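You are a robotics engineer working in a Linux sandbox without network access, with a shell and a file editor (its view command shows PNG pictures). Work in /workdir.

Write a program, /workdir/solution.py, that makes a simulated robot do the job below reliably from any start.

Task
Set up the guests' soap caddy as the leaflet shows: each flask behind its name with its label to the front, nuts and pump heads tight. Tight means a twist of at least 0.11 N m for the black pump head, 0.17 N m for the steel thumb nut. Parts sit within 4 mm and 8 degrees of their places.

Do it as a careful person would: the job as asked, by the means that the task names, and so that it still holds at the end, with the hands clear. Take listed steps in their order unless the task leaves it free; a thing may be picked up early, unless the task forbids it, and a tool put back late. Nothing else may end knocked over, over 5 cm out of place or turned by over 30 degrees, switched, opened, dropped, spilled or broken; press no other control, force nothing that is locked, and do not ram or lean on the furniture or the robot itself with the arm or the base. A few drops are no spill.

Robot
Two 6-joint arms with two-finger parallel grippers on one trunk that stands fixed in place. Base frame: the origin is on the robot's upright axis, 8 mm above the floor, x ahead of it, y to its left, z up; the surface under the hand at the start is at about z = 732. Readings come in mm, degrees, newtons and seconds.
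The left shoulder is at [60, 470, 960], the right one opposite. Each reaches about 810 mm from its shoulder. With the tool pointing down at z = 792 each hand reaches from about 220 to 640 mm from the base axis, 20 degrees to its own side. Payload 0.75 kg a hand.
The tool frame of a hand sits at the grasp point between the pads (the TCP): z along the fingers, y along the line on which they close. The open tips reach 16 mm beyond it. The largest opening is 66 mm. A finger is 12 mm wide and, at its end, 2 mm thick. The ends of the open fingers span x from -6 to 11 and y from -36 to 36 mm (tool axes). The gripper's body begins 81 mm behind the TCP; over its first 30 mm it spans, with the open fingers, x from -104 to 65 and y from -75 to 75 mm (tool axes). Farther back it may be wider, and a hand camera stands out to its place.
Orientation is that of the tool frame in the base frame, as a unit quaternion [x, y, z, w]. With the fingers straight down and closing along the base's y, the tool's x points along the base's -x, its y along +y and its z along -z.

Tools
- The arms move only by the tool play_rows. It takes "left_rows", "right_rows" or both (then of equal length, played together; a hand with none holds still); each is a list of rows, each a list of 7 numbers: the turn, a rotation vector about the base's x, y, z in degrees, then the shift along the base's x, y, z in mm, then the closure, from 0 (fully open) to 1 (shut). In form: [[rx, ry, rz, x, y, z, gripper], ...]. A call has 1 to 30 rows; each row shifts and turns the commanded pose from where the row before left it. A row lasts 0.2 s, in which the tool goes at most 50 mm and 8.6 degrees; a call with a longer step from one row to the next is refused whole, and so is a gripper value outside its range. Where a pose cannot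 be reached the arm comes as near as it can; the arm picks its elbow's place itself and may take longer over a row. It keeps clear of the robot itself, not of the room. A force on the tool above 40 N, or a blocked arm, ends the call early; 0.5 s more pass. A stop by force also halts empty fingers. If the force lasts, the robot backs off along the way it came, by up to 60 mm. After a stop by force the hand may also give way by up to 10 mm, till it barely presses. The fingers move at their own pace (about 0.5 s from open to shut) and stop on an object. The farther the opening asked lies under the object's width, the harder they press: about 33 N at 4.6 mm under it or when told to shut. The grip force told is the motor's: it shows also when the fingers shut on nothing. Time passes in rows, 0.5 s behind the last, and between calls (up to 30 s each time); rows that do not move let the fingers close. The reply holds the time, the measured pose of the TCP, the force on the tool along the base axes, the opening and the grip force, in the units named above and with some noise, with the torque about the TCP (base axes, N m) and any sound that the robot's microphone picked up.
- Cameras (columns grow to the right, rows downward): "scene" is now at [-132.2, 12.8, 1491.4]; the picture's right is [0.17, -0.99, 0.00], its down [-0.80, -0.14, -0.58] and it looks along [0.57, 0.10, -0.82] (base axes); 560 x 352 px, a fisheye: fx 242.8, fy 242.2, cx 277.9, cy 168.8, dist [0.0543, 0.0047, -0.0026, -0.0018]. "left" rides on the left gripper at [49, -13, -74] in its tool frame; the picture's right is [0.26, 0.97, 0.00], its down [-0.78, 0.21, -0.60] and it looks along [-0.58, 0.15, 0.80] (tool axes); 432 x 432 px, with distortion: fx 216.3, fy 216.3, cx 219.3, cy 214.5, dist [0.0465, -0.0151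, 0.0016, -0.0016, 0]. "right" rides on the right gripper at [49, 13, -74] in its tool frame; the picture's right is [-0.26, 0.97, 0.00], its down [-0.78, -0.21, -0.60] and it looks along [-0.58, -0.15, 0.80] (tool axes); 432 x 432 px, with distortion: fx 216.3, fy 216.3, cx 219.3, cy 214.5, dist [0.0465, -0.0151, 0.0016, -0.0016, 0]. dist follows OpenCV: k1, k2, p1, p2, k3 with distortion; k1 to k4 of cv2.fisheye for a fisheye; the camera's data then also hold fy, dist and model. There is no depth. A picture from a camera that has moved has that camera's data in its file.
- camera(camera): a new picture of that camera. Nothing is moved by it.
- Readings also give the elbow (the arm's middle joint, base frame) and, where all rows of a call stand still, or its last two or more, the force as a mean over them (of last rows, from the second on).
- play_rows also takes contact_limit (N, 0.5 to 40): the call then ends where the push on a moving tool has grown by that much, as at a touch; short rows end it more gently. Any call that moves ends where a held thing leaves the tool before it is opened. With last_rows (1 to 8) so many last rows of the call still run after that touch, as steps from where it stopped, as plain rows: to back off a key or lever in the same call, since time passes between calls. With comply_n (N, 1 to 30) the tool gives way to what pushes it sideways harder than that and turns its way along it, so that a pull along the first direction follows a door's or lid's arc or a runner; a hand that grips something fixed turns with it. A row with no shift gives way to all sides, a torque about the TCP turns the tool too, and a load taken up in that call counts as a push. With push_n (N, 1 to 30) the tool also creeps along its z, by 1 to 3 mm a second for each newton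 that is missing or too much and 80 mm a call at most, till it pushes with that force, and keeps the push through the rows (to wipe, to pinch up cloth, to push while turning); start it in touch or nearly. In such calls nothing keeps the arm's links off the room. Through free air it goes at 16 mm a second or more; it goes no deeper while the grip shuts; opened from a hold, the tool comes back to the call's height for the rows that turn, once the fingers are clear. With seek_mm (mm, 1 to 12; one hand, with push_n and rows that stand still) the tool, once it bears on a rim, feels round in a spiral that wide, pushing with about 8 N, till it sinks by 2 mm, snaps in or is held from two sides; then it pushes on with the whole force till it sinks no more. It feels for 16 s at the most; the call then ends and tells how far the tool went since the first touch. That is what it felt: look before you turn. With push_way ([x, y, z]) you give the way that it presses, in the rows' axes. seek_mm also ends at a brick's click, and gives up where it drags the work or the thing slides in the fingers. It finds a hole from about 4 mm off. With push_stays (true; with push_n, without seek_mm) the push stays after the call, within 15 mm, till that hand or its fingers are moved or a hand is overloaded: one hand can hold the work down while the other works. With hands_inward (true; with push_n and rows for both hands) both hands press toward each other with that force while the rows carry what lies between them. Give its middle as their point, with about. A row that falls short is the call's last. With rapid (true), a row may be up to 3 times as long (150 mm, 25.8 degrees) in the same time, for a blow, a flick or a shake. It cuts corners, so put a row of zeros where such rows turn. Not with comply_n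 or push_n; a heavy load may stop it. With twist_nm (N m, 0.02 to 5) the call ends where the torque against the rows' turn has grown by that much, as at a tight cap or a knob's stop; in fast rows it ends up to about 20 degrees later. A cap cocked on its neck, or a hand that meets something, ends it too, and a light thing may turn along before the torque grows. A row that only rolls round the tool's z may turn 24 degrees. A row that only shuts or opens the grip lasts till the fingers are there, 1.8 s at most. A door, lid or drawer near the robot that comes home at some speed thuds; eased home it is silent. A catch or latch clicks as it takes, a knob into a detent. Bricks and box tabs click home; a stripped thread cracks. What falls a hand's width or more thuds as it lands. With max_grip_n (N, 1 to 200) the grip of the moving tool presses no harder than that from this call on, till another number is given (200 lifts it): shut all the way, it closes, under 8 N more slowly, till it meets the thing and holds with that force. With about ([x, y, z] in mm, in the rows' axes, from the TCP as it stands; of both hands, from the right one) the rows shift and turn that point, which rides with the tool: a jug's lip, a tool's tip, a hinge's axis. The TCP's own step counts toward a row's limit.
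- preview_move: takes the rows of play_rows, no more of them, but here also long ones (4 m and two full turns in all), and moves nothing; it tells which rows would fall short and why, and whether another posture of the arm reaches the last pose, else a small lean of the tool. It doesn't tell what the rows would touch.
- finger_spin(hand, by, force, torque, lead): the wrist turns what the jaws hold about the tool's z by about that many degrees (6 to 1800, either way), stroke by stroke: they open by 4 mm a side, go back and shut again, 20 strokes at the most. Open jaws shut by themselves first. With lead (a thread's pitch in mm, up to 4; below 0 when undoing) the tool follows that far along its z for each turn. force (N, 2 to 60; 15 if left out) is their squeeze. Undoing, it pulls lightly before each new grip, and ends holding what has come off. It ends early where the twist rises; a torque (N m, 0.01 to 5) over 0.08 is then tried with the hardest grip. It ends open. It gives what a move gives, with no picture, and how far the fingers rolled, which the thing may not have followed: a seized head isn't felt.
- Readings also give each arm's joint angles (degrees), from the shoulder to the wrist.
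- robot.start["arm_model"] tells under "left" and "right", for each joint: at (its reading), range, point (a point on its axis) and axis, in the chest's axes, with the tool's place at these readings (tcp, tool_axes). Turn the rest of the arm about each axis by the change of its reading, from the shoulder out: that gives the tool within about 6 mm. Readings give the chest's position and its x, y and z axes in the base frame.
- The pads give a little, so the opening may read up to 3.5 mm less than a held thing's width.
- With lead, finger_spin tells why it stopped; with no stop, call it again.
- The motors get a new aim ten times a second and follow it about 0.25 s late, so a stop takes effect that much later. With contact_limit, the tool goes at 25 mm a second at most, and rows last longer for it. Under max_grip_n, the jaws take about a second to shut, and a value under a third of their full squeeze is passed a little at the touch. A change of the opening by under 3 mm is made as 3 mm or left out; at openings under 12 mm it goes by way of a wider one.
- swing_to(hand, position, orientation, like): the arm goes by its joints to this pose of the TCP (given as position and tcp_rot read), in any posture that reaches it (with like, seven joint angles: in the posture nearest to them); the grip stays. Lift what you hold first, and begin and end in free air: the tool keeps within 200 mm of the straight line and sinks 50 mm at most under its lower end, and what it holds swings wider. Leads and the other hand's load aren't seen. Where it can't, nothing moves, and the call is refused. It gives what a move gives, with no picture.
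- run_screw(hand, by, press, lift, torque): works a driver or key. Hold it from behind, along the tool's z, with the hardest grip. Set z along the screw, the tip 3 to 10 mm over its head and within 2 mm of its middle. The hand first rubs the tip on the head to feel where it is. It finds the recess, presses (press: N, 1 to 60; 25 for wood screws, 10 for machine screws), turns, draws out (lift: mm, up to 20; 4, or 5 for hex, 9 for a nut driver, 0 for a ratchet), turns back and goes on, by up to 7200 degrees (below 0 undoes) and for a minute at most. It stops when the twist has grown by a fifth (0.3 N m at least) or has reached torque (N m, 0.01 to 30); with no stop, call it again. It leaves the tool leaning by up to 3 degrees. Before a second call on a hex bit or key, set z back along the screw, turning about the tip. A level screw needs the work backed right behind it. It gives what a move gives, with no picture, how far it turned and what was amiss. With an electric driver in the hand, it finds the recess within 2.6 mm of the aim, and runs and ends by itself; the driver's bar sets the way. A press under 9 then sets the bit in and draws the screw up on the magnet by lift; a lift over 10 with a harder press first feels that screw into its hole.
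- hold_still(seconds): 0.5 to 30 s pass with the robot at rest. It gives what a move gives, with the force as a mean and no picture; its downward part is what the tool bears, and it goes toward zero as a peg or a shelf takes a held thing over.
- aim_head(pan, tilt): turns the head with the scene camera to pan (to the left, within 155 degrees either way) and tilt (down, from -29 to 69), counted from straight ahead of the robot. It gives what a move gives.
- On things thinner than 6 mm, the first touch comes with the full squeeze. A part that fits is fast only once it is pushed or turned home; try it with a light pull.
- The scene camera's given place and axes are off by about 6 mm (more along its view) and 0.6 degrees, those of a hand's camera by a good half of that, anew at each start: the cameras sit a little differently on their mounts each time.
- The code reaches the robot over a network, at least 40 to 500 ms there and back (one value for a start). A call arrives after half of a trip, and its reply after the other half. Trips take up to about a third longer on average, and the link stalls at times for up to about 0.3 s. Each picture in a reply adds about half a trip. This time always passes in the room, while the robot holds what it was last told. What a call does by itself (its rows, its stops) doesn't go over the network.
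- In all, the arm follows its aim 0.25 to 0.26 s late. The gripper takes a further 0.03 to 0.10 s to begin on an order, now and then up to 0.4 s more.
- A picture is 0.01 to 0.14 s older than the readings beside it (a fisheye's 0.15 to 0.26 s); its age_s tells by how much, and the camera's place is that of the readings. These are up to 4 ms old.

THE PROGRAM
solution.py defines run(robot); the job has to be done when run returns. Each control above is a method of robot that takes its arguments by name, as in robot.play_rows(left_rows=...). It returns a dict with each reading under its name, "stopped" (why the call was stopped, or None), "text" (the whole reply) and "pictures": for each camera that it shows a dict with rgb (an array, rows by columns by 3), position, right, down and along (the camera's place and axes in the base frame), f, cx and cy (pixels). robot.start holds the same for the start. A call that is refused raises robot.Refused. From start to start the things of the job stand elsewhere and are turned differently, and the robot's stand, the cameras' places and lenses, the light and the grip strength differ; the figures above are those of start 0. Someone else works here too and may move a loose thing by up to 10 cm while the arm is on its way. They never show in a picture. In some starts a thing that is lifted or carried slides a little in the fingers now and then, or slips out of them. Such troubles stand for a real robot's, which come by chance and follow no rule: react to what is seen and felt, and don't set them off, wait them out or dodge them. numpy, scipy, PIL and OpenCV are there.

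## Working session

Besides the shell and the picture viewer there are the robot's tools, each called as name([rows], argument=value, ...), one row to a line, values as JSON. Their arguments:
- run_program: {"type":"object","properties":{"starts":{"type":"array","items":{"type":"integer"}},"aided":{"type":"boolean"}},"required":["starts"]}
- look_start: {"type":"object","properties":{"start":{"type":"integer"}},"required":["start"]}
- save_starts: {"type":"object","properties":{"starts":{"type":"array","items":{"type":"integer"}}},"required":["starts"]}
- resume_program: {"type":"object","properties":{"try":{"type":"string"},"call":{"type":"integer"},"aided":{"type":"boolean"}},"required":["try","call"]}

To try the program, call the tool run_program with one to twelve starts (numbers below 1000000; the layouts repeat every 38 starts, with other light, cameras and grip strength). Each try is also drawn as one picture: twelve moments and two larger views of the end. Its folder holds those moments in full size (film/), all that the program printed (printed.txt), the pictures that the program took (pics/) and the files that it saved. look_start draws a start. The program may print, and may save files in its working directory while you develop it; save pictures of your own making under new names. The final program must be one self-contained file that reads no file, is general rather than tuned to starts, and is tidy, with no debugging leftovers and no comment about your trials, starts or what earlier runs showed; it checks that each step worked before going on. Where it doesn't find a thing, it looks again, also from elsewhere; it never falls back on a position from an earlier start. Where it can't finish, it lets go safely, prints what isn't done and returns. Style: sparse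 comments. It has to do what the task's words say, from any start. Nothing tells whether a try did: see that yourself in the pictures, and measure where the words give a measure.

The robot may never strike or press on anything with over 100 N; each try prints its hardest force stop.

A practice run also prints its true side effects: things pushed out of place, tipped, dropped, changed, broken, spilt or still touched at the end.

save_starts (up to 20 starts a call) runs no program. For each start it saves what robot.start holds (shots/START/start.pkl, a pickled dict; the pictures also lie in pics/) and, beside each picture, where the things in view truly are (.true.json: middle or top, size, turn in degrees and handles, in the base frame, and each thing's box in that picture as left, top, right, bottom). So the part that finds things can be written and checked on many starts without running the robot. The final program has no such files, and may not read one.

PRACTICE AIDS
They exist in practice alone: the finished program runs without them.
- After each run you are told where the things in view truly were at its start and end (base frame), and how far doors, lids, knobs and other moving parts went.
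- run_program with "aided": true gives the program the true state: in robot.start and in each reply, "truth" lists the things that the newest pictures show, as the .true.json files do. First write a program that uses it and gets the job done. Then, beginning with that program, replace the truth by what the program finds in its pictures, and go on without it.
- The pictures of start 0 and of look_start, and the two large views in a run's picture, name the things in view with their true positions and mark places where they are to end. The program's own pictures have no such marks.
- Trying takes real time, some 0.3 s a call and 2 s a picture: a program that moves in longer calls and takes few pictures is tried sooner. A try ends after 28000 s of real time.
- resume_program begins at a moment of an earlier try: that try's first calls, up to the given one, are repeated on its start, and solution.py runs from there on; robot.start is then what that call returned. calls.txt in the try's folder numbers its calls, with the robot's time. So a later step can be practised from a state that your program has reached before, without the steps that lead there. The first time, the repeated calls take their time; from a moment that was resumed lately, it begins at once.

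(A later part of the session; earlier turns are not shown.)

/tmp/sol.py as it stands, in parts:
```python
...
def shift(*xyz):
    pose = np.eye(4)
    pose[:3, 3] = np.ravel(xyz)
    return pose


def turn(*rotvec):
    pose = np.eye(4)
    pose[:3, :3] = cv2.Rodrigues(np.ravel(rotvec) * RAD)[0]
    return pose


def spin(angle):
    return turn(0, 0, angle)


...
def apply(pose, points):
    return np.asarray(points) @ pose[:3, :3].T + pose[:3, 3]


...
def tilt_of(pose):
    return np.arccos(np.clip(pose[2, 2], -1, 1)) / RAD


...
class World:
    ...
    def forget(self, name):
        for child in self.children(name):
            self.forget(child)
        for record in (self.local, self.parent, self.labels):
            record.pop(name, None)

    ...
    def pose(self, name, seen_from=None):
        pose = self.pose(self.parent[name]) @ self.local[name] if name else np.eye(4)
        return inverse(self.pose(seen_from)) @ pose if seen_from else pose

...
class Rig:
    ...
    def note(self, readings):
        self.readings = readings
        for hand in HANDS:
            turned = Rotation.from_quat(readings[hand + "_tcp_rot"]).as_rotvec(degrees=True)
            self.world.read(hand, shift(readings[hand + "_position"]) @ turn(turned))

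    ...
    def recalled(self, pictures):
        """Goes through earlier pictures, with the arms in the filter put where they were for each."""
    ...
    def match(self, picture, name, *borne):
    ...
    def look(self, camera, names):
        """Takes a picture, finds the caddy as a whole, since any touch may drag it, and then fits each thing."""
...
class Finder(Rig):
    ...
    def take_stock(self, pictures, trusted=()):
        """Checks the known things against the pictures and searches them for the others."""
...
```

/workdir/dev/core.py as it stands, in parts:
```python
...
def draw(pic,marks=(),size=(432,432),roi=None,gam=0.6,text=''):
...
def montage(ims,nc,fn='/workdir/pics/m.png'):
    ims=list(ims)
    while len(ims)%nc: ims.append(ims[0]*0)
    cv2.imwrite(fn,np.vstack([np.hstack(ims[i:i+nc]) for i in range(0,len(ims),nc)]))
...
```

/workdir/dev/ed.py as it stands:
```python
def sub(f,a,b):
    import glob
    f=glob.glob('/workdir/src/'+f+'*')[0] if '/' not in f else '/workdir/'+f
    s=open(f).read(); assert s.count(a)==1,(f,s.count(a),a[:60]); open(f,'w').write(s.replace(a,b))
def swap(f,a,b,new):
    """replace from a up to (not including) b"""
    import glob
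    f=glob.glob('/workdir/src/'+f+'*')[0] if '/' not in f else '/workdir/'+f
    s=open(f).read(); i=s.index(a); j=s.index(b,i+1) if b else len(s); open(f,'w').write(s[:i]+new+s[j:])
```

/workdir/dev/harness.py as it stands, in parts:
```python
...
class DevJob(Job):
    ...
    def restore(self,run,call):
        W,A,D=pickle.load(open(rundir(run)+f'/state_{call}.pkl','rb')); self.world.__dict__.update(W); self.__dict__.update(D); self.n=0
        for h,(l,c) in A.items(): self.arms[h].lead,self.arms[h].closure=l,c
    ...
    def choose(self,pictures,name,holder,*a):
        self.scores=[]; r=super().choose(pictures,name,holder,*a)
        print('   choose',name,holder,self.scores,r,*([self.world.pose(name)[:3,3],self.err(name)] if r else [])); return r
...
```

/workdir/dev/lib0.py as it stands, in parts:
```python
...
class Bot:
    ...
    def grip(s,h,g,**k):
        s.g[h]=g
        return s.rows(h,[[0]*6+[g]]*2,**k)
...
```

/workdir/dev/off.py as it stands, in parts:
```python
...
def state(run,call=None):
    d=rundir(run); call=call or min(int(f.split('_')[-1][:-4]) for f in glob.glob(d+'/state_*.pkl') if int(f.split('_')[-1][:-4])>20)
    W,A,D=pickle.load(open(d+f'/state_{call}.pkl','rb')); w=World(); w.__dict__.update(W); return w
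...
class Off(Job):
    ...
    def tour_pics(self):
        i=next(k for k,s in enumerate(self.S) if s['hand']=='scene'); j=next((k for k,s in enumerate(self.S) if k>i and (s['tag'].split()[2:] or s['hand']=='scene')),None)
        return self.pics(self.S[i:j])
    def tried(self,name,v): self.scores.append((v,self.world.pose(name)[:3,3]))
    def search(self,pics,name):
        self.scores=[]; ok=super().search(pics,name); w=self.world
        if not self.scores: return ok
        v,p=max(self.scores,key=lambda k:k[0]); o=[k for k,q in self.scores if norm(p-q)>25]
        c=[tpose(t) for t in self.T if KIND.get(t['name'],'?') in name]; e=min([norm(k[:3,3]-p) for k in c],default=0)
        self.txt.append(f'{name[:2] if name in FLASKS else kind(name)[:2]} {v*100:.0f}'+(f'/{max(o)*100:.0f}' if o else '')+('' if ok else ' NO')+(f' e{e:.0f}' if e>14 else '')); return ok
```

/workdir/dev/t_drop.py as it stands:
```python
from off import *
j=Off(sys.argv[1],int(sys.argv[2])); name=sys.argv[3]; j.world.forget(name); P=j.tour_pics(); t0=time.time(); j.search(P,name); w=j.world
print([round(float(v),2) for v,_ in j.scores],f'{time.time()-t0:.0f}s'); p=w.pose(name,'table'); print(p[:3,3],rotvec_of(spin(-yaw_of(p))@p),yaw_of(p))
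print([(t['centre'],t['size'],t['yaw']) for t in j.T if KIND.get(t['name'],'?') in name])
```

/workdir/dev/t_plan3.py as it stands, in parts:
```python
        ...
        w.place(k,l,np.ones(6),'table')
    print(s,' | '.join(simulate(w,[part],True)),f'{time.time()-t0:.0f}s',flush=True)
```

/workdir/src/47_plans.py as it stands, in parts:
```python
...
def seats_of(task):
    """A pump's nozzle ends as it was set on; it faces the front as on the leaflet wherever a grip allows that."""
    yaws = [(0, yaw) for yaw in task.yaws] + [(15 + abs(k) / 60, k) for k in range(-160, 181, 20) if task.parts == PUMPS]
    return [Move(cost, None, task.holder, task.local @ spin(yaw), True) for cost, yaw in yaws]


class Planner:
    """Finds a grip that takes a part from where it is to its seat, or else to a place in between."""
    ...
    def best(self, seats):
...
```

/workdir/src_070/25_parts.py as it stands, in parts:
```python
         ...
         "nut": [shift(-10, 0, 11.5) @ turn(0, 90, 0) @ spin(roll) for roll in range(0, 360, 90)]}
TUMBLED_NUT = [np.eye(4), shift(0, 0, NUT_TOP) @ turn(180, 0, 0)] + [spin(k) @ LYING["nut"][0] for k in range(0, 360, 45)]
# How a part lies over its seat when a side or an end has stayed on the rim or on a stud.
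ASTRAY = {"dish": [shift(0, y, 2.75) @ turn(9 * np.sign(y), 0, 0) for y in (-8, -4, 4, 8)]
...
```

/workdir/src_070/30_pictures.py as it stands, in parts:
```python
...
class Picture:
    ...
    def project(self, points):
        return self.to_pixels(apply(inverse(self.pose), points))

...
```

```bash
cd /workdir/dev; cat > e1.py <<'EOF'
from ed import *
sub('25','''TUMBLED_NUT = [np.eye(4), shift(0, 0, NUT_TOP) @ turn(180, 0, 0)] + [spin(k) @ LYING["nut"][0] for k in range(0, 360, 45)]
''','''# A fallen nut stands upright or upside down, lies on its rim, or leans on its rim and its collar.
TUMBLED_NUT = [np.eye(4), shift(0, 0, NUT_TOP) @ turn(180, 0, 0)] + [
    spin(yaw) @ pose for pose in (LYING["nut"][0], shift(-7, 0, 5.6) @ turn(0, 50, 0)) for yaw in range(0, 360, 45)]
''')
EOF
python3 e1.py; cat core.py | head -40; timeout 300 python3 t_drop.py 071_start451 278 "second nut"; cat t24.py
```

```text
import glob,sys,os
os.environ.setdefault('OPENBLAS_NUM_THREADS','1')
sys.path.insert(0,'/workdir/dev')
import pickle,time,json
from lib0 import loadshots,scatter,watchdog,extra
for _f in sorted(glob.glob('/workdir/src/*.py')):
    exec(compile(open(_f).read(),_f,'exec'))
np.set_printoptions(suppress=True,linewidth=200,precision=1)
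cv2.setNumThreads(1)
def rundir(k): return sorted(glob.glob(f'/workdir/runs/{k}*'))[-1]
def draw(pic,marks=(),size=(432,432),roi=None,gam=0.6,text=''):
    im=(255*(pic.rgb[...,::-1]/255.)**gam).astype(np.uint8).copy()
    m=(pic.free<.5); im[m,0]=np.minimum(im[m,0].astype(int)+25,255)
    H,W=im.shape[:2]; x0,y0,x1,y1=0,0,W,H
    if roi is not None:
        lo,hi=roi.min(0),roi.max(0); c=(lo+hi)/2; asp=size[0]/size[1]; w=min(max(hi[0]-lo[0]+16,(hi[1]-lo[1]+16)*asp),W,H*asp); h=w/asp
        x0=int(np.clip(c[0]-w/2,0,W-w)); y0=int(np.clip(c[1]-h/2,0,H-h)); x1=x0+int(w); y1=y0+int(h)
    sc=np.array(size)/[x1-x0,y1-y0]
    im=cv2.resize(im[y0:y1,x0:x1],size,interpolation=cv2.INTER_CUBIC)
    for px,good in marks:
        for p,g in zip(px,good):
            q=((p-[x0,y0]+.5)*sc-.5)
            cv2.circle(im,(int(q[0]*8),int(q[1]*8)),8 if sc[0]>2.2 else 3,(0,255,0) if g>.3 else (0,0,255),-1,cv2.LINE_AA,3)
    if not pic.fisheye: im=im[::-1,::-1].copy()
    for i,t in enumerate(text.split('\n')):
        cv2.putText(im,t,(3,14+15*i),0,.45,(0,0,0),3); cv2.putText(im,t,(3,14+15*i),0,.45,(0,255,255),1)
    return im
def montage(ims,nc,fn='/workdir/pics/m.png'):
    ims=list(ims)
    while len(ims)%nc: ims.append(ims[0]*0)
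    cv2.imwrite(fn,np.vstack([np.hstack(ims[i:i+nc]) for i in range(0,len(ims),nc)]))
KIND={'black bottle caddy':'caddy','steel drip dish':'dish','silver lock plate':'plate','grey plate rest':'rest','grey drying stand':'stand','teal shampoo flask':'teal flask','pink conditioner flask':'pink flask','orange shower gel flask':'orange flask','steel thumb nut':'nut','black pump head':'pump'}
def tpose(t):
    p=shift(*t['centre'])@spin(t['yaw'])
    return p@shift(0,7,25) if 'pump' in t['name'] else p@shift(0,0,-t['size'][2]/2)
def true_poses(T):
    out={}; n={'nut':list(NUTS),'pump':list(PUMPS)}
    for t in T:
        k=KIND.get(t['name'])
        if k: out[n[k].pop(0) if k in n else k]=tpose(t)
[-0.06, 0.1, 0.15] 0s
[ 406.4 -115.1  124.7] [ 1.4  0.  -0. ] -90.99348256222419
[([426.0, -184.0, 749.0], [24.0, 24.0, 16.0], 115.0), ([355.0, -300.0, 747.0], [24.0, 24.0, 16.0], -11.0)]
from off import *
w=state(sys.argv[1],int(sys.argv[2])); name=sys.argv[3]
p=Planner(w,name); task=next(t for s in STEPS for t in s if name in t.parts)
for c,g in p.first[:14]:
    m=p.direct(seats_of(task),[(c,g)]); t=w.pose(name)@g.tool
    print(round(c,1),round(m.cost,1),g.hand,g.lean,apply(g.tool,PAD),np.min([p.room.gaps(bulk_for(g.handling.opening),a) for a in (t,raised(t,25),backed(t,28),backed(t,14))],axis=0)[:5],w.joints_at(g.hand,t))
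```

```bash
cd /workdir/dev; cat > t40.py <<'EOF'
from off import *
run,call,name=sys.argv[1],int(sys.argv[2]),sys.argv[3]
j=Off(run,call); w=j.world; w.forget(name); P=j.tour_pics(); t0=time.time(); j.take_stock(P,list(j.done.values()))
def rep():
    print(j.txt[-1:],[round(float(v),2) for v,_ in j.scores],f'{time.time()-t0:.0f}s')
    if name in w.local: p=w.pose(name,'table'); print(apply(p,8*UP),'axis',p[:3,2],tilt_of(p))
rep()
i=next(k for k,s in enumerate(j.S) if s['hand']=='scene')+len(P)
S=j.S[i:i+4]; print([s['tag'] for s in S]); P=[]
for s in S:
    j.cur=s; j.note(s['reply']); P.append(j.look(s['hand'],[k for k in ('caddy','stand') if k in w.local])[0])
j.search(P,name,BORNE_OUT/2); rep()
task=next(t for s in STEPS for t in s if name in t.parts)
p=Planner(w,name); print(len(p.first),[(round(c,1),g.hand,g.lean) for c,g in p.first[:8]])
for task in STEPS[3]:
    m=p.best(seats_of(task)); t=w.pose(name)@m.grip.tool; print(m.cost,m.grip[:3],m.holder,m.final,'closing axis',t[:3,1],'z',t[:3,2])
EOF
timeout 300 python3 t40.py 071_start451 278 "second nut"; timeout 300 python3 t40.py 071_start451 319 "second nut"
```

```text
Traceback (most recent call last):
  File "/workdir/dev/t40.py", line 3, in <module>
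    j=Off(run,call); w=j.world; w.forget(name); P=j.tour_pics(); t0=time.time(); j.take_stock(P,list(j.done.values()))
                                                                                 ~~~~~~~~~~~~^^^^^^^^^^^^^^^^^^^^^^^^^
  File "/workdir/src/60_finder.py", line 127, in take_stock
    self.search(pictures, name, FROM_AFAR.get(kind(name), BORNE_OUT) if name in self.handled else BORNE_OUT)
    ~~~~~~~~~~~^^^^^^^^^^^^^^^^^^^^^^^^^^^^^^^^^^^^^^^^^^^^^^^^^^^^^^^^^^^^^^^^^^^^^^^^^^^^^^^^^^^^^^^^^^^^^
TypeError: Off.search() takes 3 positional arguments but 4 were given
Traceback (most recent call last):
  File "/workdir/dev/t40.py", line 3, in <module>
    j=Off(run,call); w=j.world; w.forget(name); P=j.tour_pics(); t0=time.time(); j.take_stock(P,list(j.done.values()))
                                                                                 ~~~~~~~~~~~~^^^^^^^^^^^^^^^^^^^^^^^^^
  File "/workdir/src/60_finder.py", line 127, in take_stock
    self.search(pictures, name, FROM_AFAR.get(kind(name), BORNE_OUT) if name in self.handled else BORNE_OUT)
    ~~~~~~~~~~~^^^^^^^^^^^^^^^^^^^^^^^^^^^^^^^^^^^^^^^^^^^^^^^^^^^^^^^^^^^^^^^^^^^^^^^^^^^^^^^^^^^^^^^^^^^^^
TypeError: Off.search() takes 3 positional arguments but 4 were given
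```

```bash
cd /workdir/dev; sed -i 's/def search(self,pics,name):/def search(self,pics,name,*a):/; s/super().search(pics,name)/super().search(pics,name,*a)/' off.py; timeout 300 python3 t40.py 071_start451 278 "second nut"; timeout 300 python3 t40.py 071_start451 319 "second nut"
```

```text
['nu 27/-6'] [-0.06, -0.07, 0.27, 0.13, 0.06, 0.01, 0.01, 0.01, 0.02, -0.01, 0.05, 0.09, -0.01, -0.07, 0.01, -0.01, -0.02, 0.01, -0.01, -0.03, 0.27] 7s
[ 426.1 -174.9    8. ] axis [ 0. -0.  1.] 0.00031720419928922533
['[309] right stand', '[312] right stand', '[315] right stand', '[319] left stand']
['nu 4/0 NO'] [0.0, -0.12, 0.03, 0.0, 0.01, 0.04, -0.07, -0.04, -0.04, 0.01, 0.02, 0.0, -0.13, -0.1, -0.02, 0.02, 0.01, -0.03, -0.08, -0.09, 0.03, -0.0] 11s
['nu 29/-5'] [-0.05, -0.05, 0.29, 0.19, 0.1, 0.07, 0.0, 0.01, -0.01, 0.06, 0.07, 0.08, -0.03, 0.02, 0.04, 0.02, 0.05, 0.04, -0.05, -0.05, 0.29] 7s
[ 426.4 -174.6    8. ] axis [-0.  0.  1.] 0.00010554382827677226
['[348] right stand', '[351] right stand', '[354] right stand', '[358] left stand']
['nu 4/0 NO'] [0.0, -0.1, 0.04, 0.04, 0.03, 0.03, -0.07, -0.04, -0.01, 0.02, -0.01, 0.01, -0.03, -0.06, -0.05, 0.01, -0.01, -0.04, -0.08, -0.04, 0.02, 0.03] 11sTraceback (most recent call last):
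  File "/workdir/dev/t40.py", line 14, in <module>
    p=Planner(w,name); print(len(p.first),[(round(c,1),g.hand,g.lean) for c,g in p.first[:8]])
  File "/workdir/src/47_plans.py", line 126, in __init__
    self.exits, self.leeway = ([], 4 + overhang(held) * (name not in PUMPS)) if held else (self.ways_out(), 0)
                                                                                           ~~~~~~~~~~~~~^^
  File "/workdir/src/47_plans.py", line 133, in ways_out
    here, pose = Move(0, None, world.parent[self.name], world.local[self.name]), world.pose(self.name)
                               ~~~~~~~~~~~~^^^^^^^^^^^
KeyError: 'second nut'
Traceback (most recent call last):
  File "/workdir/dev/t40.py", line 14, in <module>
    p=Planner(w,name); print(len(p.first),[(round(c,1),g.hand,g.lean) for c,g in p.first[:8]])
  File "/workdir/src/47_plans.py", line 126, in __init__
    self.exits, self.leeway = ([], 4 + overhang(held) * (name not in PUMPS)) if held else (self.ways_out(), 0)
                                                                                           ~~~~~~~~~~~~~^^
  File "/workdir/src/47_plans.py", line 133, in ways_out
    here, pose = Move(0, None, world.parent[self.name], world.local[self.name]), world.pose(self.name)
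                               ~~~~~~~~~~~~^^^^^^^^^^^
KeyError: 'second nut'
```

```bash
cd /workdir/dev; cat > t41.py <<'EOF'
from off import *
run,call,name=sys.argv[1],int(sys.argv[2]),sys.argv[3]
j=Off(run,call); w=j.world
S=j.S[:7]; print([s['tag'] for s in S]); P=[]
for s in S:
    j.cur=s; j.note(s['reply']); P.append(j.look(s['hand'],[k for k in ('caddy','stand') if k in w.local])[0])
loc=shift(*w.local[name][:2,3],0); st=w.state(); res=[]
for tilt in (30,40,50,60,70,80):
    row=[]
    for yaw in range(0,360,30):
        g=loc@spin(yaw)@shift(0,0,10.5)@turn(0,tilt,0)@shift(0,0,-8)
        w.restore(st); j.scores=[]; j.choose(P,name,'table',[g],(5,5,12,4,4,1),-1); row.append(max(v for v,_ in j.scores)); res.append((row[-1],w.state()))
    print(tilt,np.array(row)*100)
w.restore(max(res,key=lambda k:k[0])[1]); p=w.pose(name,'table'); print(apply(p,8*UP),'axis',p[:3,2],tilt_of(p),loc[:3,3])
ims=[]
for pic in j.recalled(P):
    m=j.match(pic,name); c=pic.project(apply(w.pose(name),box(25,25,(-17,33))))
    ims.append(draw(pic,[],(300,300),c,text=f'{m.score:.2f}'))
for pic in j.recalled(P):
    m=j.match(pic,name); c=pic.project(apply(w.pose(name),box(25,25,(-17,33))))
    ims.append(draw(pic,[(m.pixels,m.quality)] if hasattr(m,'pixels') else [],(300,300),c,text=f'{m.score:.2f}'))
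montage(ims,7)
EOF
cat ../src/30_pictures.py | sed -n 95,195p; grep -n marks harness.py | head
```

```text
        ways = ends[edge, 0] - ends[edge, 1]
        points = ends[edge, 1] + ways * ((np.cumsum(lengths)[edge] - marks) / lengths[edge])[:, None]
        keep = picture.shows(points)
        points, ways = points[keep], ways[keep]
        rays = unit(points - eye)
        across = unit(np.cross(rays, ways))
        probes = np.concatenate([unit(rays + k * pixel * across) for k in (0, -1, 1)])
        depth, finish, _ = (k.reshape(3, -1) for k in cast(bodies, eye, probes))
        keep = (depth[0] > norm(points - eye, axis=1) - 1.5) & (finish[1] != finish[2])
        before, after = TONES[finish[1, keep]], TONES[finish[2, keep]]
        brighter = (after[:, 0] > before[:, 1]) * 1.0 - (before[:, 0] > after[:, 1])
        self.contrast = np.c_[brighter, 1.5 * unit(after[:, 2:] - before[:, 2:])].astype(np.float32)
        self.shiny = np.isin(finish[1:, keep], [FINISHES.index("silver"), FINISHES.index("post")]).any(0)
        self.worth = np.where(np.maximum(before[:, 1], after[:, 1]) > FINISH["black top"][1], 1, 0.3)
        self.picture, self.points = picture, points[keep]
        self.pixels = picture.project(self.points)
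        self.motion = np.stack([picture.project(self.points + 0.01 * k) - self.pixels for k in np.eye(3)], axis=2) * 100
        along = unit(np.einsum("nij,nj->ni", self.motion, ways[keep]))
        self.normals = np.c_[-along[:, 1], along[:, 0]].astype(np.float32)
        pull = np.einsum("ni,nij->nj", self.normals, self.motion)
        self.by_twist = np.c_[np.cross(self.points, pull), pull]

    def response(self, offsets, chosen=slice(None)):
        """How well the picture shows each point's edge at its pixel + offsets[..., point, :]."""
        dx, dy = (sample(slope, self.pixels[chosen] + offsets) for slope in self.picture.slopes)
        nx, ny, contrast = self.normals[chosen, :1], self.normals[chosen, 1:], self.contrast[chosen]
        across, along = dx * nx + dy * ny, dy * nx - dx * ny
        strength, askew = (np.einsum("...nc,nc->...n", k, contrast) for k in (across, along))
        strength = np.maximum(strength, 0)
        either_way = np.clip(np.abs(across[..., 0]) - np.abs(along[..., 0]), 0, 1.5 * strength + self.shiny[chosen])
        return strength + either_way * (contrast[:, 0] == 0), np.abs(askew)

    def candidates(self, reach):
        """Offsets along the normals of up to four edges near each point, and their credibility."""
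        steps = np.arange(-reach - 0.5, reach + 0.6, 0.5)
        strength, askew = (k.T for k in self.response(steps[:, None, None] * self.normals))
        left, middle, right = strength[:, :-2], strength[:, 1:-1], strength[:, 2:]
        clear = np.maximum(middle - askew[:, 1:-1] - self.picture.grain, 0) * ((middle >= left) & (middle > right))
        offsets = steps[1:-1] + np.clip(0.25 * (right - left) / np.maximum(2 * middle - left - right, 1e-9), -0.3, 0.3)
        credit = clear / (clear + self.picture.grain + 0.15 * clear.max(1, keepdims=True))
        best = np.argsort(-credit, axis=1)[:, :4]
        return np.take_along_axis(offsets, best, 1), np.take_along_axis(credit, best, 1)

    def search(self, spread):
        """The best match among the twists spread @ z, where z is standard normal."""
        chosen, rng = slice(None, None, len(self.points) // 130 + 1), np.random.default_rng(0)
        levers = np.cross(np.eye(3), self.points[chosen, None]).transpose(0, 2, 1)
        moves = np.concatenate([self.motion[chosen] @ levers, self.motion[chosen]], axis=2) @ spread
        _, sizes, ways = np.linalg.svd(moves.reshape(-1, 6) / np.sqrt(len(moves)), full_matrices=False)
        if sizes[0] < 1.3:
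            return np.zeros(6)
        ways, sizes = ways[sizes > 0.6], sizes[sizes > 0.6]
        cell = 1.5 if sizes[0] > 8 else 1.0
        half = int(min(3 * sizes[0] + 3, 60) / cell)
        grid = np.stack(np.mgrid[-half:half + 1, -half:half + 1], axis=-1) * cell
        strength, askew = self.response(grid[:, :, None], chosen)
        clear = np.maximum(strength - 1.5 * askew - self.picture.grain, 0)
        table = (clear / (clear + 0.03)).astype(np.float32)
        moves = (moves @ ways.T / cell).astype(np.float32)
        tries = np.r_[np.zeros((1, len(sizes))), rng.normal(size=(int(min(60 * sizes[0] ** 2, 6000)), len(sizes))) * 1.2]
        for slack, kept in ((3, 60), (1, 30), (0, 15), (0, 1)):
            slack = min(slack, int(sizes[0] / 3))
            loose = cv2.dilate(table, np.ones((2 * slack + 1,) * 2)).reshape(table.shape)
            i, j = (np.clip(np.rint(tries @ moves[:, k].T).astype(int) + half, 0, 2 * half) for k in (0, 1))
            score = loose[i, j, np.arange(len(moves))].mean(1) - 0.004 * np.sum(tries ** 2, axis=1)
            best = tries[np.argsort(-score)[:kept]]
            jitter = np.minimum((slack + 0.7) * cell / sizes, 1) / np.sqrt(len(sizes)) * 1.3
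            tries = np.r_[best, np.repeat(best, 30, axis=0) + rng.normal(size=(30 * len(best), len(sizes))) * jitter]
        return best[0] @ ways


class Match:
    """Fits the first bodies to a picture's edges by a move of the frame, whose covariance is doubt."""

    def __init__(self, picture, bodies, frame, doubt, count=1):
        self.score, self.length, self.pose, self.surprise = 0.0, 0.0, frame, 0.0
        root, axes = np.linalg.cholesky(doubt + 1e-6 * np.eye(6)), twists(frame[:3, 3], frame[:3, :3])
        outline = Outline(picture, bodies, count)
        if len(outline.points) < 8:
            return
        z = outline.search(axes @ root)
        for reach, widths in ((4, (1.8, 1.5, 1.2, 1.0)), (2, (0.9, 0.8, 0.7, 0.7))):
            moved = frame @ nudged(np.eye(4), root @ z) @ inverse(frame)
            outline = Outline(picture, [(s, moved @ pose) for s, pose in bodies[:count]] + bodies[count:], count)
            if len(outline.points) < 8:
                return
            offsets, credit = outline.candidates(reach)
            slopes = outline.by_twist @ twists((moved @ frame)[:3, 3], frame[:3, :3])
            offsets = offsets + (slopes @ root @ z)[:, None]
            for width in widths:
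                shares = credit * np.exp(-0.5 * ((offsets - (slopes @ root @ z)[:, None]) / width) ** 2)
                total = shares.sum(1)
                self.agreement = total / (total + 0.15)
                # Neighbouring points err alike, so a whole outline counts as a few dozen measurements.
                weights = self.agreement / (0.6 * width) ** 2 * min(outline.spacing / 8, 30 / len(total))
                self.information = slopes.T @ (slopes * weights[:, None])
                self.evidence = slopes.T @ (weights * (shares * offsets).sum(1) / (total + 1e-9))
                z = np.linalg.solve(np.eye(6) + root.T @ self.information @ root, root.T @ self.evidence)
        self.outline, self.pose, self.surprise = outline, frame @ nudged(np.eye(4), root @ z), norm(z)
        self.score = np.average(self.agreement, weights=outline.worth)
        self.length = outline.worth.sum() * outline.spacing
34:    def save(self,pic,marks=(),tag=''):
37:            reply={k:v for k,v in pic.readings.items() if k not in('pictures','truth','text')},marks=list(marks)),open('shots.pkl','ab'))
```

```bash
cd /workdir/dev; sed -i "s/\[(m.pixels,m.quality)\] if hasattr(m,'pixels')/[(m.outline.pixels,m.agreement)] if hasattr(m,'outline')/" t41.py; timeout 500 python3 t41.py 071_start451 345 "second nut"
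```

```text
['[348] right stand', '[351] right stand', '[354] right stand', '[358] left stand', '[362] right second nut', '[364] right second nut', '[366] right second nut']
30 [-11.1  -8.6  14.3  12.9  15.   15.8  15.7  10.2   1.8   8.5 -15.1 -12. ]
40 [ -6.4  -5.8 -10.8  11.5  13.7  16.1  15.9   9.8  14.6  -2.2 -13.4 -14.8]
50 [ -6.6  -6.5  -0.1 -12.5  13.7   1.1  -2.9   0.2   8.6 -13.3  -6.7  -5.3]
60 [-8.2 -6.3 -4.6 -9.9  1.7  2.7  2.1  2.3  0.4 -9.3 -4.6 -4.2]
70 [-2.7 -7.5 -4.6 -9.8 -9.1  1.3 -3.1  1.6  1.3 -8.8 -4.7 -4.2]
80 [-4.5 -4.9 -4.1 -9.4 -8.2 -1.2 -3.3 -0.7  1.2 -1.4 -5.5 -3. ]
[ 429.4 -174.7   10.1] axis [-0.5  0.2  0.8] 35.63724174227608 [ 426.5 -174.4    0. ]
```

View /workdir/pics/m.png

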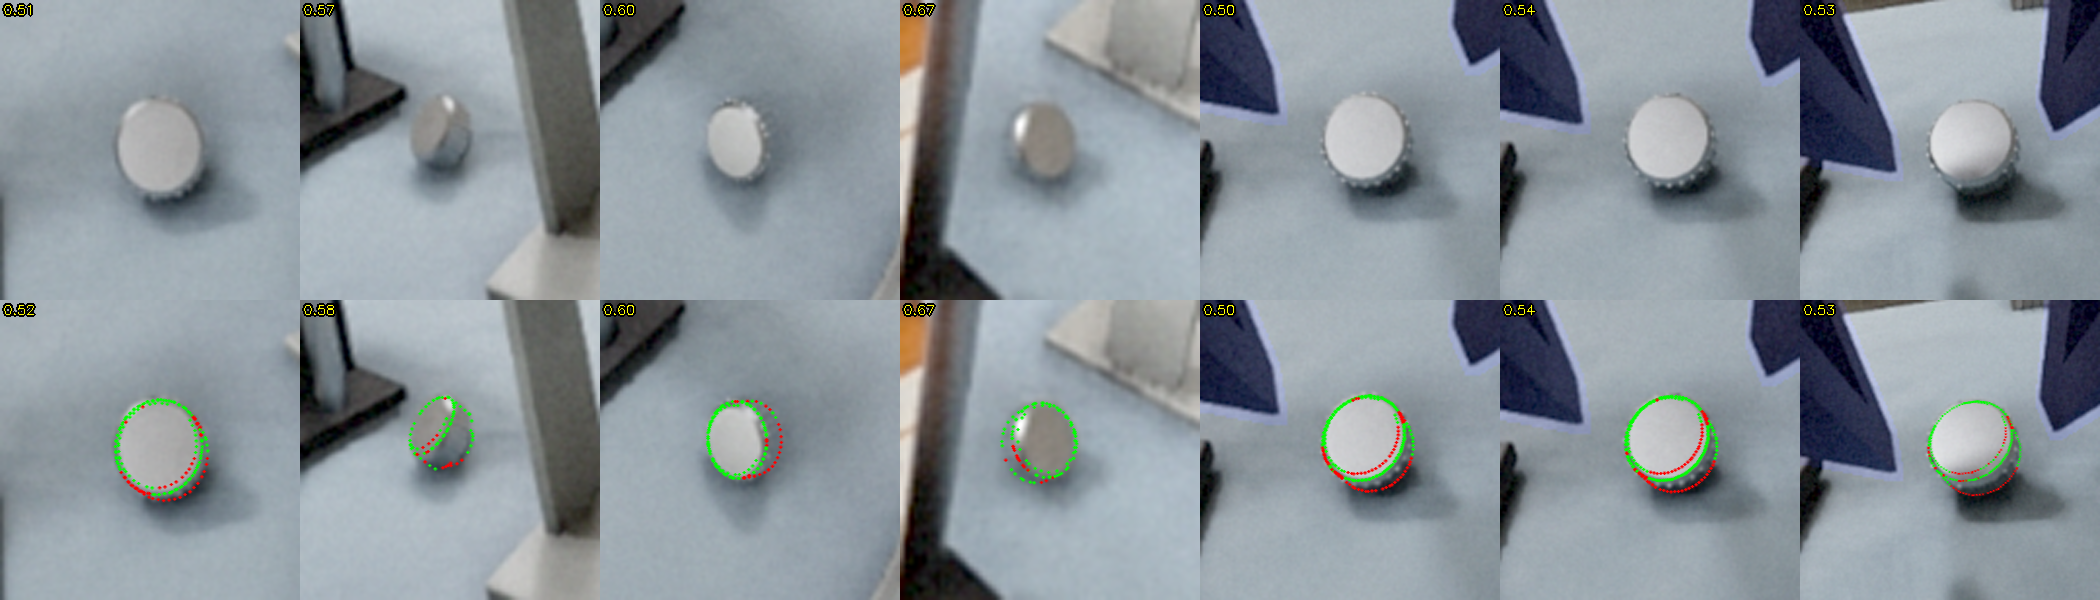

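```bash
cd /workdir/dev; sed -e 's/for tilt in (30,40,50,60,70,80)/for tilt in (27,30,33,36,39,42,45,48)/; s/range(0,360,30)/range(90,271,15)/; s/(5,5,12,4,4,1)/(0,0,12,4,4,0.5)/' t41.py > t42.py;  timeout 500 python3 t42.py 071_start451 345 "second nut"; sed -i 's/S=j.S\[:7\]/S=j.S[:int(sys.argv[4])]/' t42.py;  timeout 500 python3 t42.py 071_start451 306 "second nut" 4
```

```text
['[348] right stand', '[351] right stand', '[354] right stand', '[358] left stand', '[362] right second nut', '[364] right second nut', '[366] right second nut']
27 [13.8 13.8 14.3 13.9 13.8 13.4 13.2 13.3 13.3 12.1 12.5 -1.2 -9.9]
30 [14.9 14.4 15.3 14.5 14.2 14.4 14.2 14.6 14.4 13.8 13.5  7.8 -9.7]
33 [ 16.2  15.6  15.9  15.6  15.9  15.1  15.3  15.5  14.2  13.8  11.7  13.7 -12.5]
36 [ 16.5  17.   16.5  16.3  16.7  16.4  15.8  13.6  13.7  13.3  13.3  13.6 -13.3]
39 [ -1.4   0.6  -0.6  -0.2  -0.3  -0.7  -0.3  -4.9  -3.   -2.2  -7.3  -9.9 -13.2]
42 [  1.1  -1.5  -2.1  -0.1   1.2  -0.   -5.7  -6.   -2.8  -1.7  -2.4  -8.  -11.9]
45 [ -2.4   0.8  -3.2   1.1   1.5   1.4  -2.3  -0.4   0.4  -0.4   1.   -8.2 -15.7]
48 [ -2.1  -1.4  -2.4   1.8   2.2   1.9   2.1   1.2   2.    2.3   2.3 -15.4 -15.8]
[ 429.1 -174.8   10.2] axis [-0.5  0.2  0.8] 36.002571563544905 [ 426.5 -174.4    0. ]
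['[309] right stand', '[312] right stand', '[315] right stand', '[319] left stand']
27 [11.1 13.  14.1 13.9 13.2 13.5 13.4 13.6 13.4 13.6 13.4  9.1 -5.2]
30 [15.5 15.4 16.2 15.9 14.8 15.4 15.3 15.  13.7 14.5 14.  14.   5.9]
33 [15.  16.6 17.2 16.7 15.8 15.5 16.1 15.6 15.1 15.1 14.1 13.  -4.2]
36 [15.8 18.1 17.7 17.6 17.8 16.2 16.4 15.4 15.6 14.6 14.5 14.4 -4.7]
39 [-1.5 -2.8 -0.7  2.2  1.8 -0.1 -1.6 -4.2 -5.1 -4.7 -5.7 -7.8 -8.7]
42 [-2.9 -1.2 -1.9  3.1  3.   0.2 -0.5 -4.9 -4.5 -5.  -5.5 -5.5 -8.7]
45 [-3.3 -2.4 -1.8 -2.   2.   2.5  0.4 -3.6 -4.7 -8.6 -4.3 -5.6 -7.5]
48 [-2.4 -2.2 -3.1  3.1  2.9  1.4  1.8 -0.8 -5.7 -5.  -7.3 -7.8 -7.4]
[ 429.6 -176.     9.7] axis [-0.5  0.2  0.8] 36.00167763967327 [ 425.9 -174.7    0. ]
```

```bash
cd /workdir; cat src/20_solids.py; sed -n 1,94p src/30_pictures.py
```

```text
# ---------------------------------------------------------------- solid models

# Brightness range against the table's, then blueness and greenness.
FINISH = {
    "table": (0.6, 1.1, 0, 0),
    "black": (0.0, 0.15, 0, 0),
    "black top": (0.16, 0.5, 0, 0),
    "steel": (0.51, 2.0, -0.2, 0),
    "silver": (0.3, 2.0, -0.2, 0),
    "knurl": (0.2, 0.59, -0.1, 0),
    "post": (0.2, 0.59, 0, 0),
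    "grey": (0.55, 1.6, -0.2, 0),
    "label": (0.7, 1.6, -0.3, 0),
    "paper": (1.11, 2.0, -0.2, 0),
    "teal": (0.1, 0.58, 0.5, 0.35),
    "pink": (0.3, 1.0, -0.5, -0.25),
    "orange": (0.3, 1.0, -1.0, 0),
}
FINISHES = list(FINISH)
TONES = np.array(list(FINISH.values()))
# Weights of brightness, blueness and greenness, and a bias.
TINTS = {"black": (-4, 0, 0, 2.2), "bare": (1.5, 15, 0, 0.1),
         "teal": (0, 0, 12.5, -0.75), "pink": (0, 6, -25, -0.25), "orange": (0, -5, 7.5, -1.6)}


class Solid:
    """A convex body, less some convex holes that open to its outside."""

    def __init__(self, points, finish="black", holes=(), drawn=True, top=None):
        self.points, self.holes, self.drawn = np.asarray(points, float), holes, drawn
        self.finish, self.top = FINISHES.index(finish), FINISHES.index(top or finish)
        hull = ConvexHull(self.points)
        self.planes = np.unique(hull.equations.round(5), axis=0)
        self.middle = (self.points.min(0) + self.points.max(0)) / 2
        self.radius = norm(self.points - self.middle, axis=1).max()
        face, corner = np.nonzero(hull.neighbors > np.arange(len(hull.neighbors))[:, None])
        sides = hull.equations[np.c_[face, hull.neighbors[face, corner]]]
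        ends = np.c_[hull.simplices[face, (corner + 1) % 3], hull.simplices[face, (corner + 2) % 3]]
        bend = np.sum(sides[:, 0, :3] * sides[:, 1, :3], axis=1)
        real = bend < 0.9999
        self.sides, self.ends, self.sharp = sides[real], self.points[ends[real]], bend[real] < 0.6

    def edges(self, eye):
        facing = self.sides[..., :3] @ eye + self.sides[..., 3] > 0
        seen = (facing[:, 0] != facing[:, 1]) | (self.sharp & facing[:, 0])
        return np.concatenate([self.ends[seen]] + [hole.ends[hole.sharp] for hole in self.holes])

    def passage(self, eye, rays):
        """Where rays enter and leave, and through which faces."""
        slope = rays @ self.planes[:, :3].T
        reach = -(self.planes[:, :3] @ eye + self.planes[:, 3]) / (slope + 1e-12)
        entries, exits = np.where(slope < 0, reach, 0), np.where(slope >= 0, reach, np.inf)
        return entries.max(1), exits.min(1), entries.argmax(1), exits.argmin(1)

    def hit(self, eye, rays):
        """Distance along each ray, and the surface's normal there."""
        near, far, face, _ = self.passage(eye, rays)
        normal = self.planes[face, :3]
        for hole in self.holes:
            start, end, _, wall = hole.passage(eye, rays)
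            through = (start < near + 0.02) & (end > near)
            near[through], normal[through] = end[through], -hole.planes[wall[through], :3]
        return np.where(near < far - 0.02, near, np.inf), normal


def box(x, y, z):
    """Corner points; x and y are ranges or half widths."""
    return np.array(list(itertools.product(*[(-k, k) if np.isscalar(k) else k for k in (x, y, z)])), float)


def lathe(profile, x=0.0, y=0.0, sides=20):
    """Points of a body of revolution from (radius, height) pairs."""
    angles = np.arange(sides) * 2 * np.pi / sides
    grow = 2 / (1 + np.cos(np.pi / sides))
    return np.array([(x + grow * r * np.cos(a), y + grow * r * np.sin(a), z) for r, z in profile for a in angles])


def rounded(half_x, half_y, profile):
    """Points of a rectangle that is widened by (radius, height) pairs."""
    return np.array([(sx * (half_x + r * np.cos(a)), sy * (half_y + r * np.sin(a)), z)
                     for r, z in profile for a in np.linspace(0, np.pi / 2, 4) for sx in (-1, 1) for sy in (-1, 1)])


def enclosed(solids, pose, points):
    own = apply(inverse(pose), points)
    return np.any([(own @ solid.planes[:, :3].T + solid.planes[:, 3]).max(-1) < 0 for solid in solids], axis=0)


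def cast(bodies, eye, rays):
    """For rays from the eye into (solids, pose) bodies: distance, finish and number of the body hit."""
    depth, finish, owner = np.full(len(rays), np.inf), np.zeros(len(rays), int), np.full(len(rays), -1)
    for number, (solids, pose) in enumerate(bodies):
        local_eye, local_rays = apply(inverse(pose), eye), rays @ pose[:3, :3]
        for solid in solids:
            offset = solid.middle - local_eye
            close = np.nonzero((local_rays @ offset) ** 2 > offset @ offset - solid.radius ** 2)[0]
            if len(close):
                reach, normal = solid.hit(local_eye, local_rays[close])
                nearer = reach < depth[close]
                close = close[nearer]
                depth[close], owner[close] = reach[nearer], number
                finish[close] = np.where(normal[nearer] @ pose[2, :3] > 0.8, solid.top, solid.finish)
    return depth, finish, owner
# ---------------------------------------------------------------- pictures and their edges

def sample(image, pixels):
    flat = np.asarray(pixels, np.float32).reshape(-1, 2)
    padded = np.resize(flat, (len(flat) // 1024 + 1, 1024, 2))
    values = cv2.remap(image, padded, None, cv2.INTER_LINEAR, borderMode=cv2.BORDER_CONSTANT)
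    return values.reshape((-1,) + image.shape[2:])[:len(flat)].reshape(np.shape(pixels)[:-1] + image.shape[2:])


class Picture:
    def __init__(self, camera, data, readings):
        self.camera, self.readings, self.rgb = camera, readings, np.asarray(data["rgb"])[..., :3].astype(np.float32)
        self.given_pose = shift(data["position"])
        axes = np.array([data["right"], data["down"], data["along"]]).T
        self.given_pose[:3, :3] = Rotation.from_matrix(axes).as_matrix()
        self.pose = self.given_pose
        self.focal, self.centre = vec(data["f"], data.get("fy", data["f"])), vec(data["cx"], data["cy"])
        self.fisheye, self.lens = data.get("model") == "fisheye", np.array(data.get("dist", np.zeros(5)), float)
        red, green, blue = np.moveaxis(self.rgb / self.table_colour().astype(np.float32), 2, 0)
        light = (red + green + blue) / 3
        hues = cv2.GaussianBlur(np.dstack([blue - red, green - (red + blue) / 2, light + 0.3]), (0, 0), 0.9)
        self.tone = np.dstack([cv2.GaussianBlur(light, (0, 0), 0.6), hues[..., :2] / hues[..., 2:]])
        self.slopes = [cv2.Scharr(self.tone, cv2.CV_32F, *order) / 32 for order in ((1, 0), (0, 1))]
        self.grain = 0.004 + 2 * float(np.median(np.abs(self.slopes[0][..., 0])))
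        self.free = np.zeros(self.rgb.shape[:2], np.float32)
        self.free[3:-3, 3:-3] = 1

    def table_colour(self):
        """The table is the bluest of the large, light and even areas."""
        small = cv2.resize(self.rgb, None, fx=0.25, fy=0.25, interpolation=cv2.INTER_AREA)
        light = small.mean(2)
        even = cv2.morphologyEx(light, cv2.MORPH_GRADIENT, np.ones((3, 3))) < 0.15 * light
        colours = small[even & (light > 45) & (small[..., 0] > 0.5 * small[..., 1]) & (small.max(2) < 252)]
        if len(colours) < 20:
            return vec(130, 145, 155)
        blueness = colours[:, 2] / colours[:, 0]
        return np.median(colours[blueness >= 0.92 * np.percentile(blueness, 95)], axis=0)

    def to_pixels(self, local):
        if self.fisheye:
            off = norm(local[..., :2], axis=-1) + 1e-9
            angle = np.arctan2(off, local[..., 2])
            bent = local[..., :2] * (angle * np.polyval(np.r_[self.lens[::-1], 1], angle ** 2) / off)[..., None]
        else:
            flat = np.clip(local[..., :2] / np.maximum(local[..., 2:], 1.0), -1.35, 1.35)
            x, y = flat[..., 0], flat[..., 1]
            k1, k2, p1, p2, k3 = self.lens
            r2 = x * x + y * y
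            gain = 1 + r2 * (k1 + r2 * (k2 + r2 * k3)) + 2 * (p1 * y + p2 * x)
            bent = np.stack([x * gain + p2 * r2, y * gain + p1 * r2], axis=-1)
        return bent * self.focal + self.centre

    def project(self, points):
        return self.to_pixels(apply(inverse(self.pose), points))

    def rays(self, pixels):
        flat = ((np.asarray(pixels, float) - self.centre) / self.focal).reshape(-1, 1, 2)
        undo = cv2.fisheye.undistortPoints if self.fisheye else cv2.undistortPoints
        flat = undo(flat, np.eye(3), self.lens).reshape(-1, 2)
        return unit(np.c_[flat, np.ones(len(flat))]) @ self.pose[:3, :3].T

    def shows(self, points):
        ahead = unit(points - self.pose[:3, 3]) @ self.pose[:3, 2] > 0.4
        return ahead & (sample(self.free, self.project(points)) > 0.99)

    def sees(self, points, bodies):
        eye = self.pose[:3, 3]
        return self.shows(points) & (cast(bodies, eye, unit(points - eye))[0] > norm(points - eye, axis=1) - 3)

    def tint(self, finish):
        """From 0 to 1, how much each pixel looks like a finish."""
        return np.clip(self.tone @ np.float32(TINTS[finish][:3]) + TINTS[finish][3], 0, 1)

    def cover(self, bodies, rim):
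        hidden = np.zeros(self.free.shape, np.uint8)
        for solids, pose in bodies:
            for solid in solids:
                local = apply(inverse(self.pose) @ pose, solid.points)
                pixels = local[:, :2] / np.maximum(local[:, 2:], 1) * self.focal * 1.015 + self.centre
                cv2.fillConvexPoly(hidden, cv2.convexHull(pixels.round().astype(np.int32)), 1)
        self.free *= 1 - cv2.dilate(hidden, np.ones((2 * rim + 1,) * 2))


class Outline:
    """Points on the edges that the first of the bodies should show in a picture."""

    def __init__(self, picture, bodies, count=1):
        eye, pixel = picture.pose[:3, 3], 1 / picture.focal[0]
        ends = np.concatenate([apply(pose, solid.edges(apply(inverse(pose), eye)))
                               for solids, pose in bodies[:count] for solid in solids if solid.drawn])
        lengths = norm(unit(ends[:, 0] - eye) - unit(ends[:, 1] - eye), axis=1) / pixel
        self.spacing = np.clip(lengths.sum() / 700, 1.5, 5)
        marks = np.arange(self.spacing / 2, lengths.sum() - 1e-6, self.spacing)
        edge = np.searchsorted(np.cumsum(lengths), marks)
```

```bash
cd /workdir/dev; sed -i 's/pose\[2, :3\] > 0.8, solid.top/pose[2, :3] > 0.65, solid.top/' ../src/20_solids.py;  timeout 500 python3 t42.py 071_start451 306 "second nut" 4; timeout 500 python3 t42.py 071_start451 345 "second nut" 7; grep -l "choose.*nut table" ../runs/*/log.txt | xargs -n1 dirname | xargs -n1 basename | tr '\n' ' '
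```

```text
['[309] right stand', '[312] right stand', '[315] right stand', '[319] left stand']
27 [13.2 14.  15.4 15.3 15.9 16.1 14.7 15.  13.7 14.2 13.5 13.7 -3. ]
30 [15.4 15.8 16.5 16.4 16.4 15.3 15.6 14.7 15.  14.3 15.  -1.2 11.2]
33 [16.4 18.2 18.1 17.2 17.4 16.9 16.4 16.1 15.8 16.3 16.   0.1 -3.1]
36 [16.3 17.3 18.1 18.8 18.5 17.2 16.8 17.2 15.9 16.2 16.1 15.9 -2.9]
39 [11.4 17.  18.4 18.2 18.3 18.6 15.7 16.6 16.5 16.3 15.1 14.3 -3.2]
42 [16.3 18.6 18.1 17.7 18.5 16.3 16.5 16.6 16.  16.  16.  14.5 16. ]
45 [17.1 19.1 19.  18.7 19.2 18.5 19.1 16.6 16.1 15.4 15.6 15.4 15.3]
48 [18.1 19.2 18.5 19.2 18.3 15.5 15.7 15.8 15.9 15.6 14.9 14.6 12.8]
[ 430.  -175.5   10.3] axis [-0.7  0.3  0.7] 45.000252253578964 [ 425.9 -174.7    0. ]
['[348] right stand', '[351] right stand', '[354] right stand', '[358] left stand', '[362] right second nut', '[364] right second nut', '[366] right second nut']
27 [ 14.4  15.   15.2  15.1  14.2  13.5  14.1  14.1  14.4  13.5  11.8  -0.6 -10.7]
30 [15.8 15.5 15.9 15.2 15.1 15.1 15.1 14.5 13.6 14.  11.8 11.6 -9.8]
33 [ 17.2  16.5  17.3  16.8  17.1  15.4  16.2  16.   14.7  12.6  11.2  -7.2 -11.8]
36 [ 18.   18.6  17.7  18.   18.   17.8  17.9  14.8  14.1  12.9  12.   13.5 -12.5]
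39 [ 18.2  16.6  18.   18.4  18.2  15.8  15.6  15.1  13.6  14.9  15.1  13.6 -13.5]
42 [ 18.3  18.2  18.4  18.3  18.3  15.3  15.1  15.1  13.6  14.7  14.7  13.4 -10.2]
45 [19.1 18.1 18.4 19.2 18.5 15.1 15.2 15.3 14.6 14.  15.  13.9 13.8]
48 [18.5 19.6 18.5 18.7 18.8 18.3 18.4 12.1 13.8 13.2 14.3 13.9 -7.4]
[ 430.3 -176.5   10.3] axis [-0.7  0.3  0.7] 48.002430263539225 [ 426.5 -174.4    0. ]
041_start380 041_start381 041_start382 041_start383 041_start384 041_start386 052_start380 052_start381 052_start382 052_start383 052_start384 052_start385 052_start386 052_start388 052_start389 052_start390 053_start391 053_start392 053_start393 053_start394 053_start396 053_start398 054_start391 054_start392 054_start393 054_start394 054_start395 054_start396 054_start398 054_start399 057_start386 057_start387 057_start395 057_start397 057_start412 057_start413 057_start415 057_start417 062_start402 062_start403 062_start404 062_start405 062_start406 062_start407 062_start408 062_start409 062_start410 062_start411 062_start413 062_start414 063_start386 063_start402 063_start404 063_start412 063_start414 063_start416 063_start421 063_start422 063_start596 064_start404 064_start412 064_start416 064_start418 064_start419 064_start420 064_start422 064_start423 064_start424 064_start425 064_start426 064_start427 065_start426 065_start428 065_start429 065_start430 065_start431 065_start432 065_start433 065_start434 065_start435 065_start436 065_start437 065_start438 067_start439 067_start440 067_start441 067_start442 067_start443 067_start444 067_start445 067_start446 067_start447 067_start448 067_start449 067_start450 069_start392 069_start393 069_start394 069_start398 069_start402 069_start412 069_start414 069_start418 069_start428 069_start437 069_start442 069_start448 070_start392 070_start402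 070_start412 070_start414 070_start418 070_start428 070_start437 070_start442 070_start448 070_start456 070_start475 070_start486 071_start451 071_start452 071_start453 071_start454 071_start455 071_start457 071_start458 071_start459 071_start460 071_start461 071_start462 071_start463 
```

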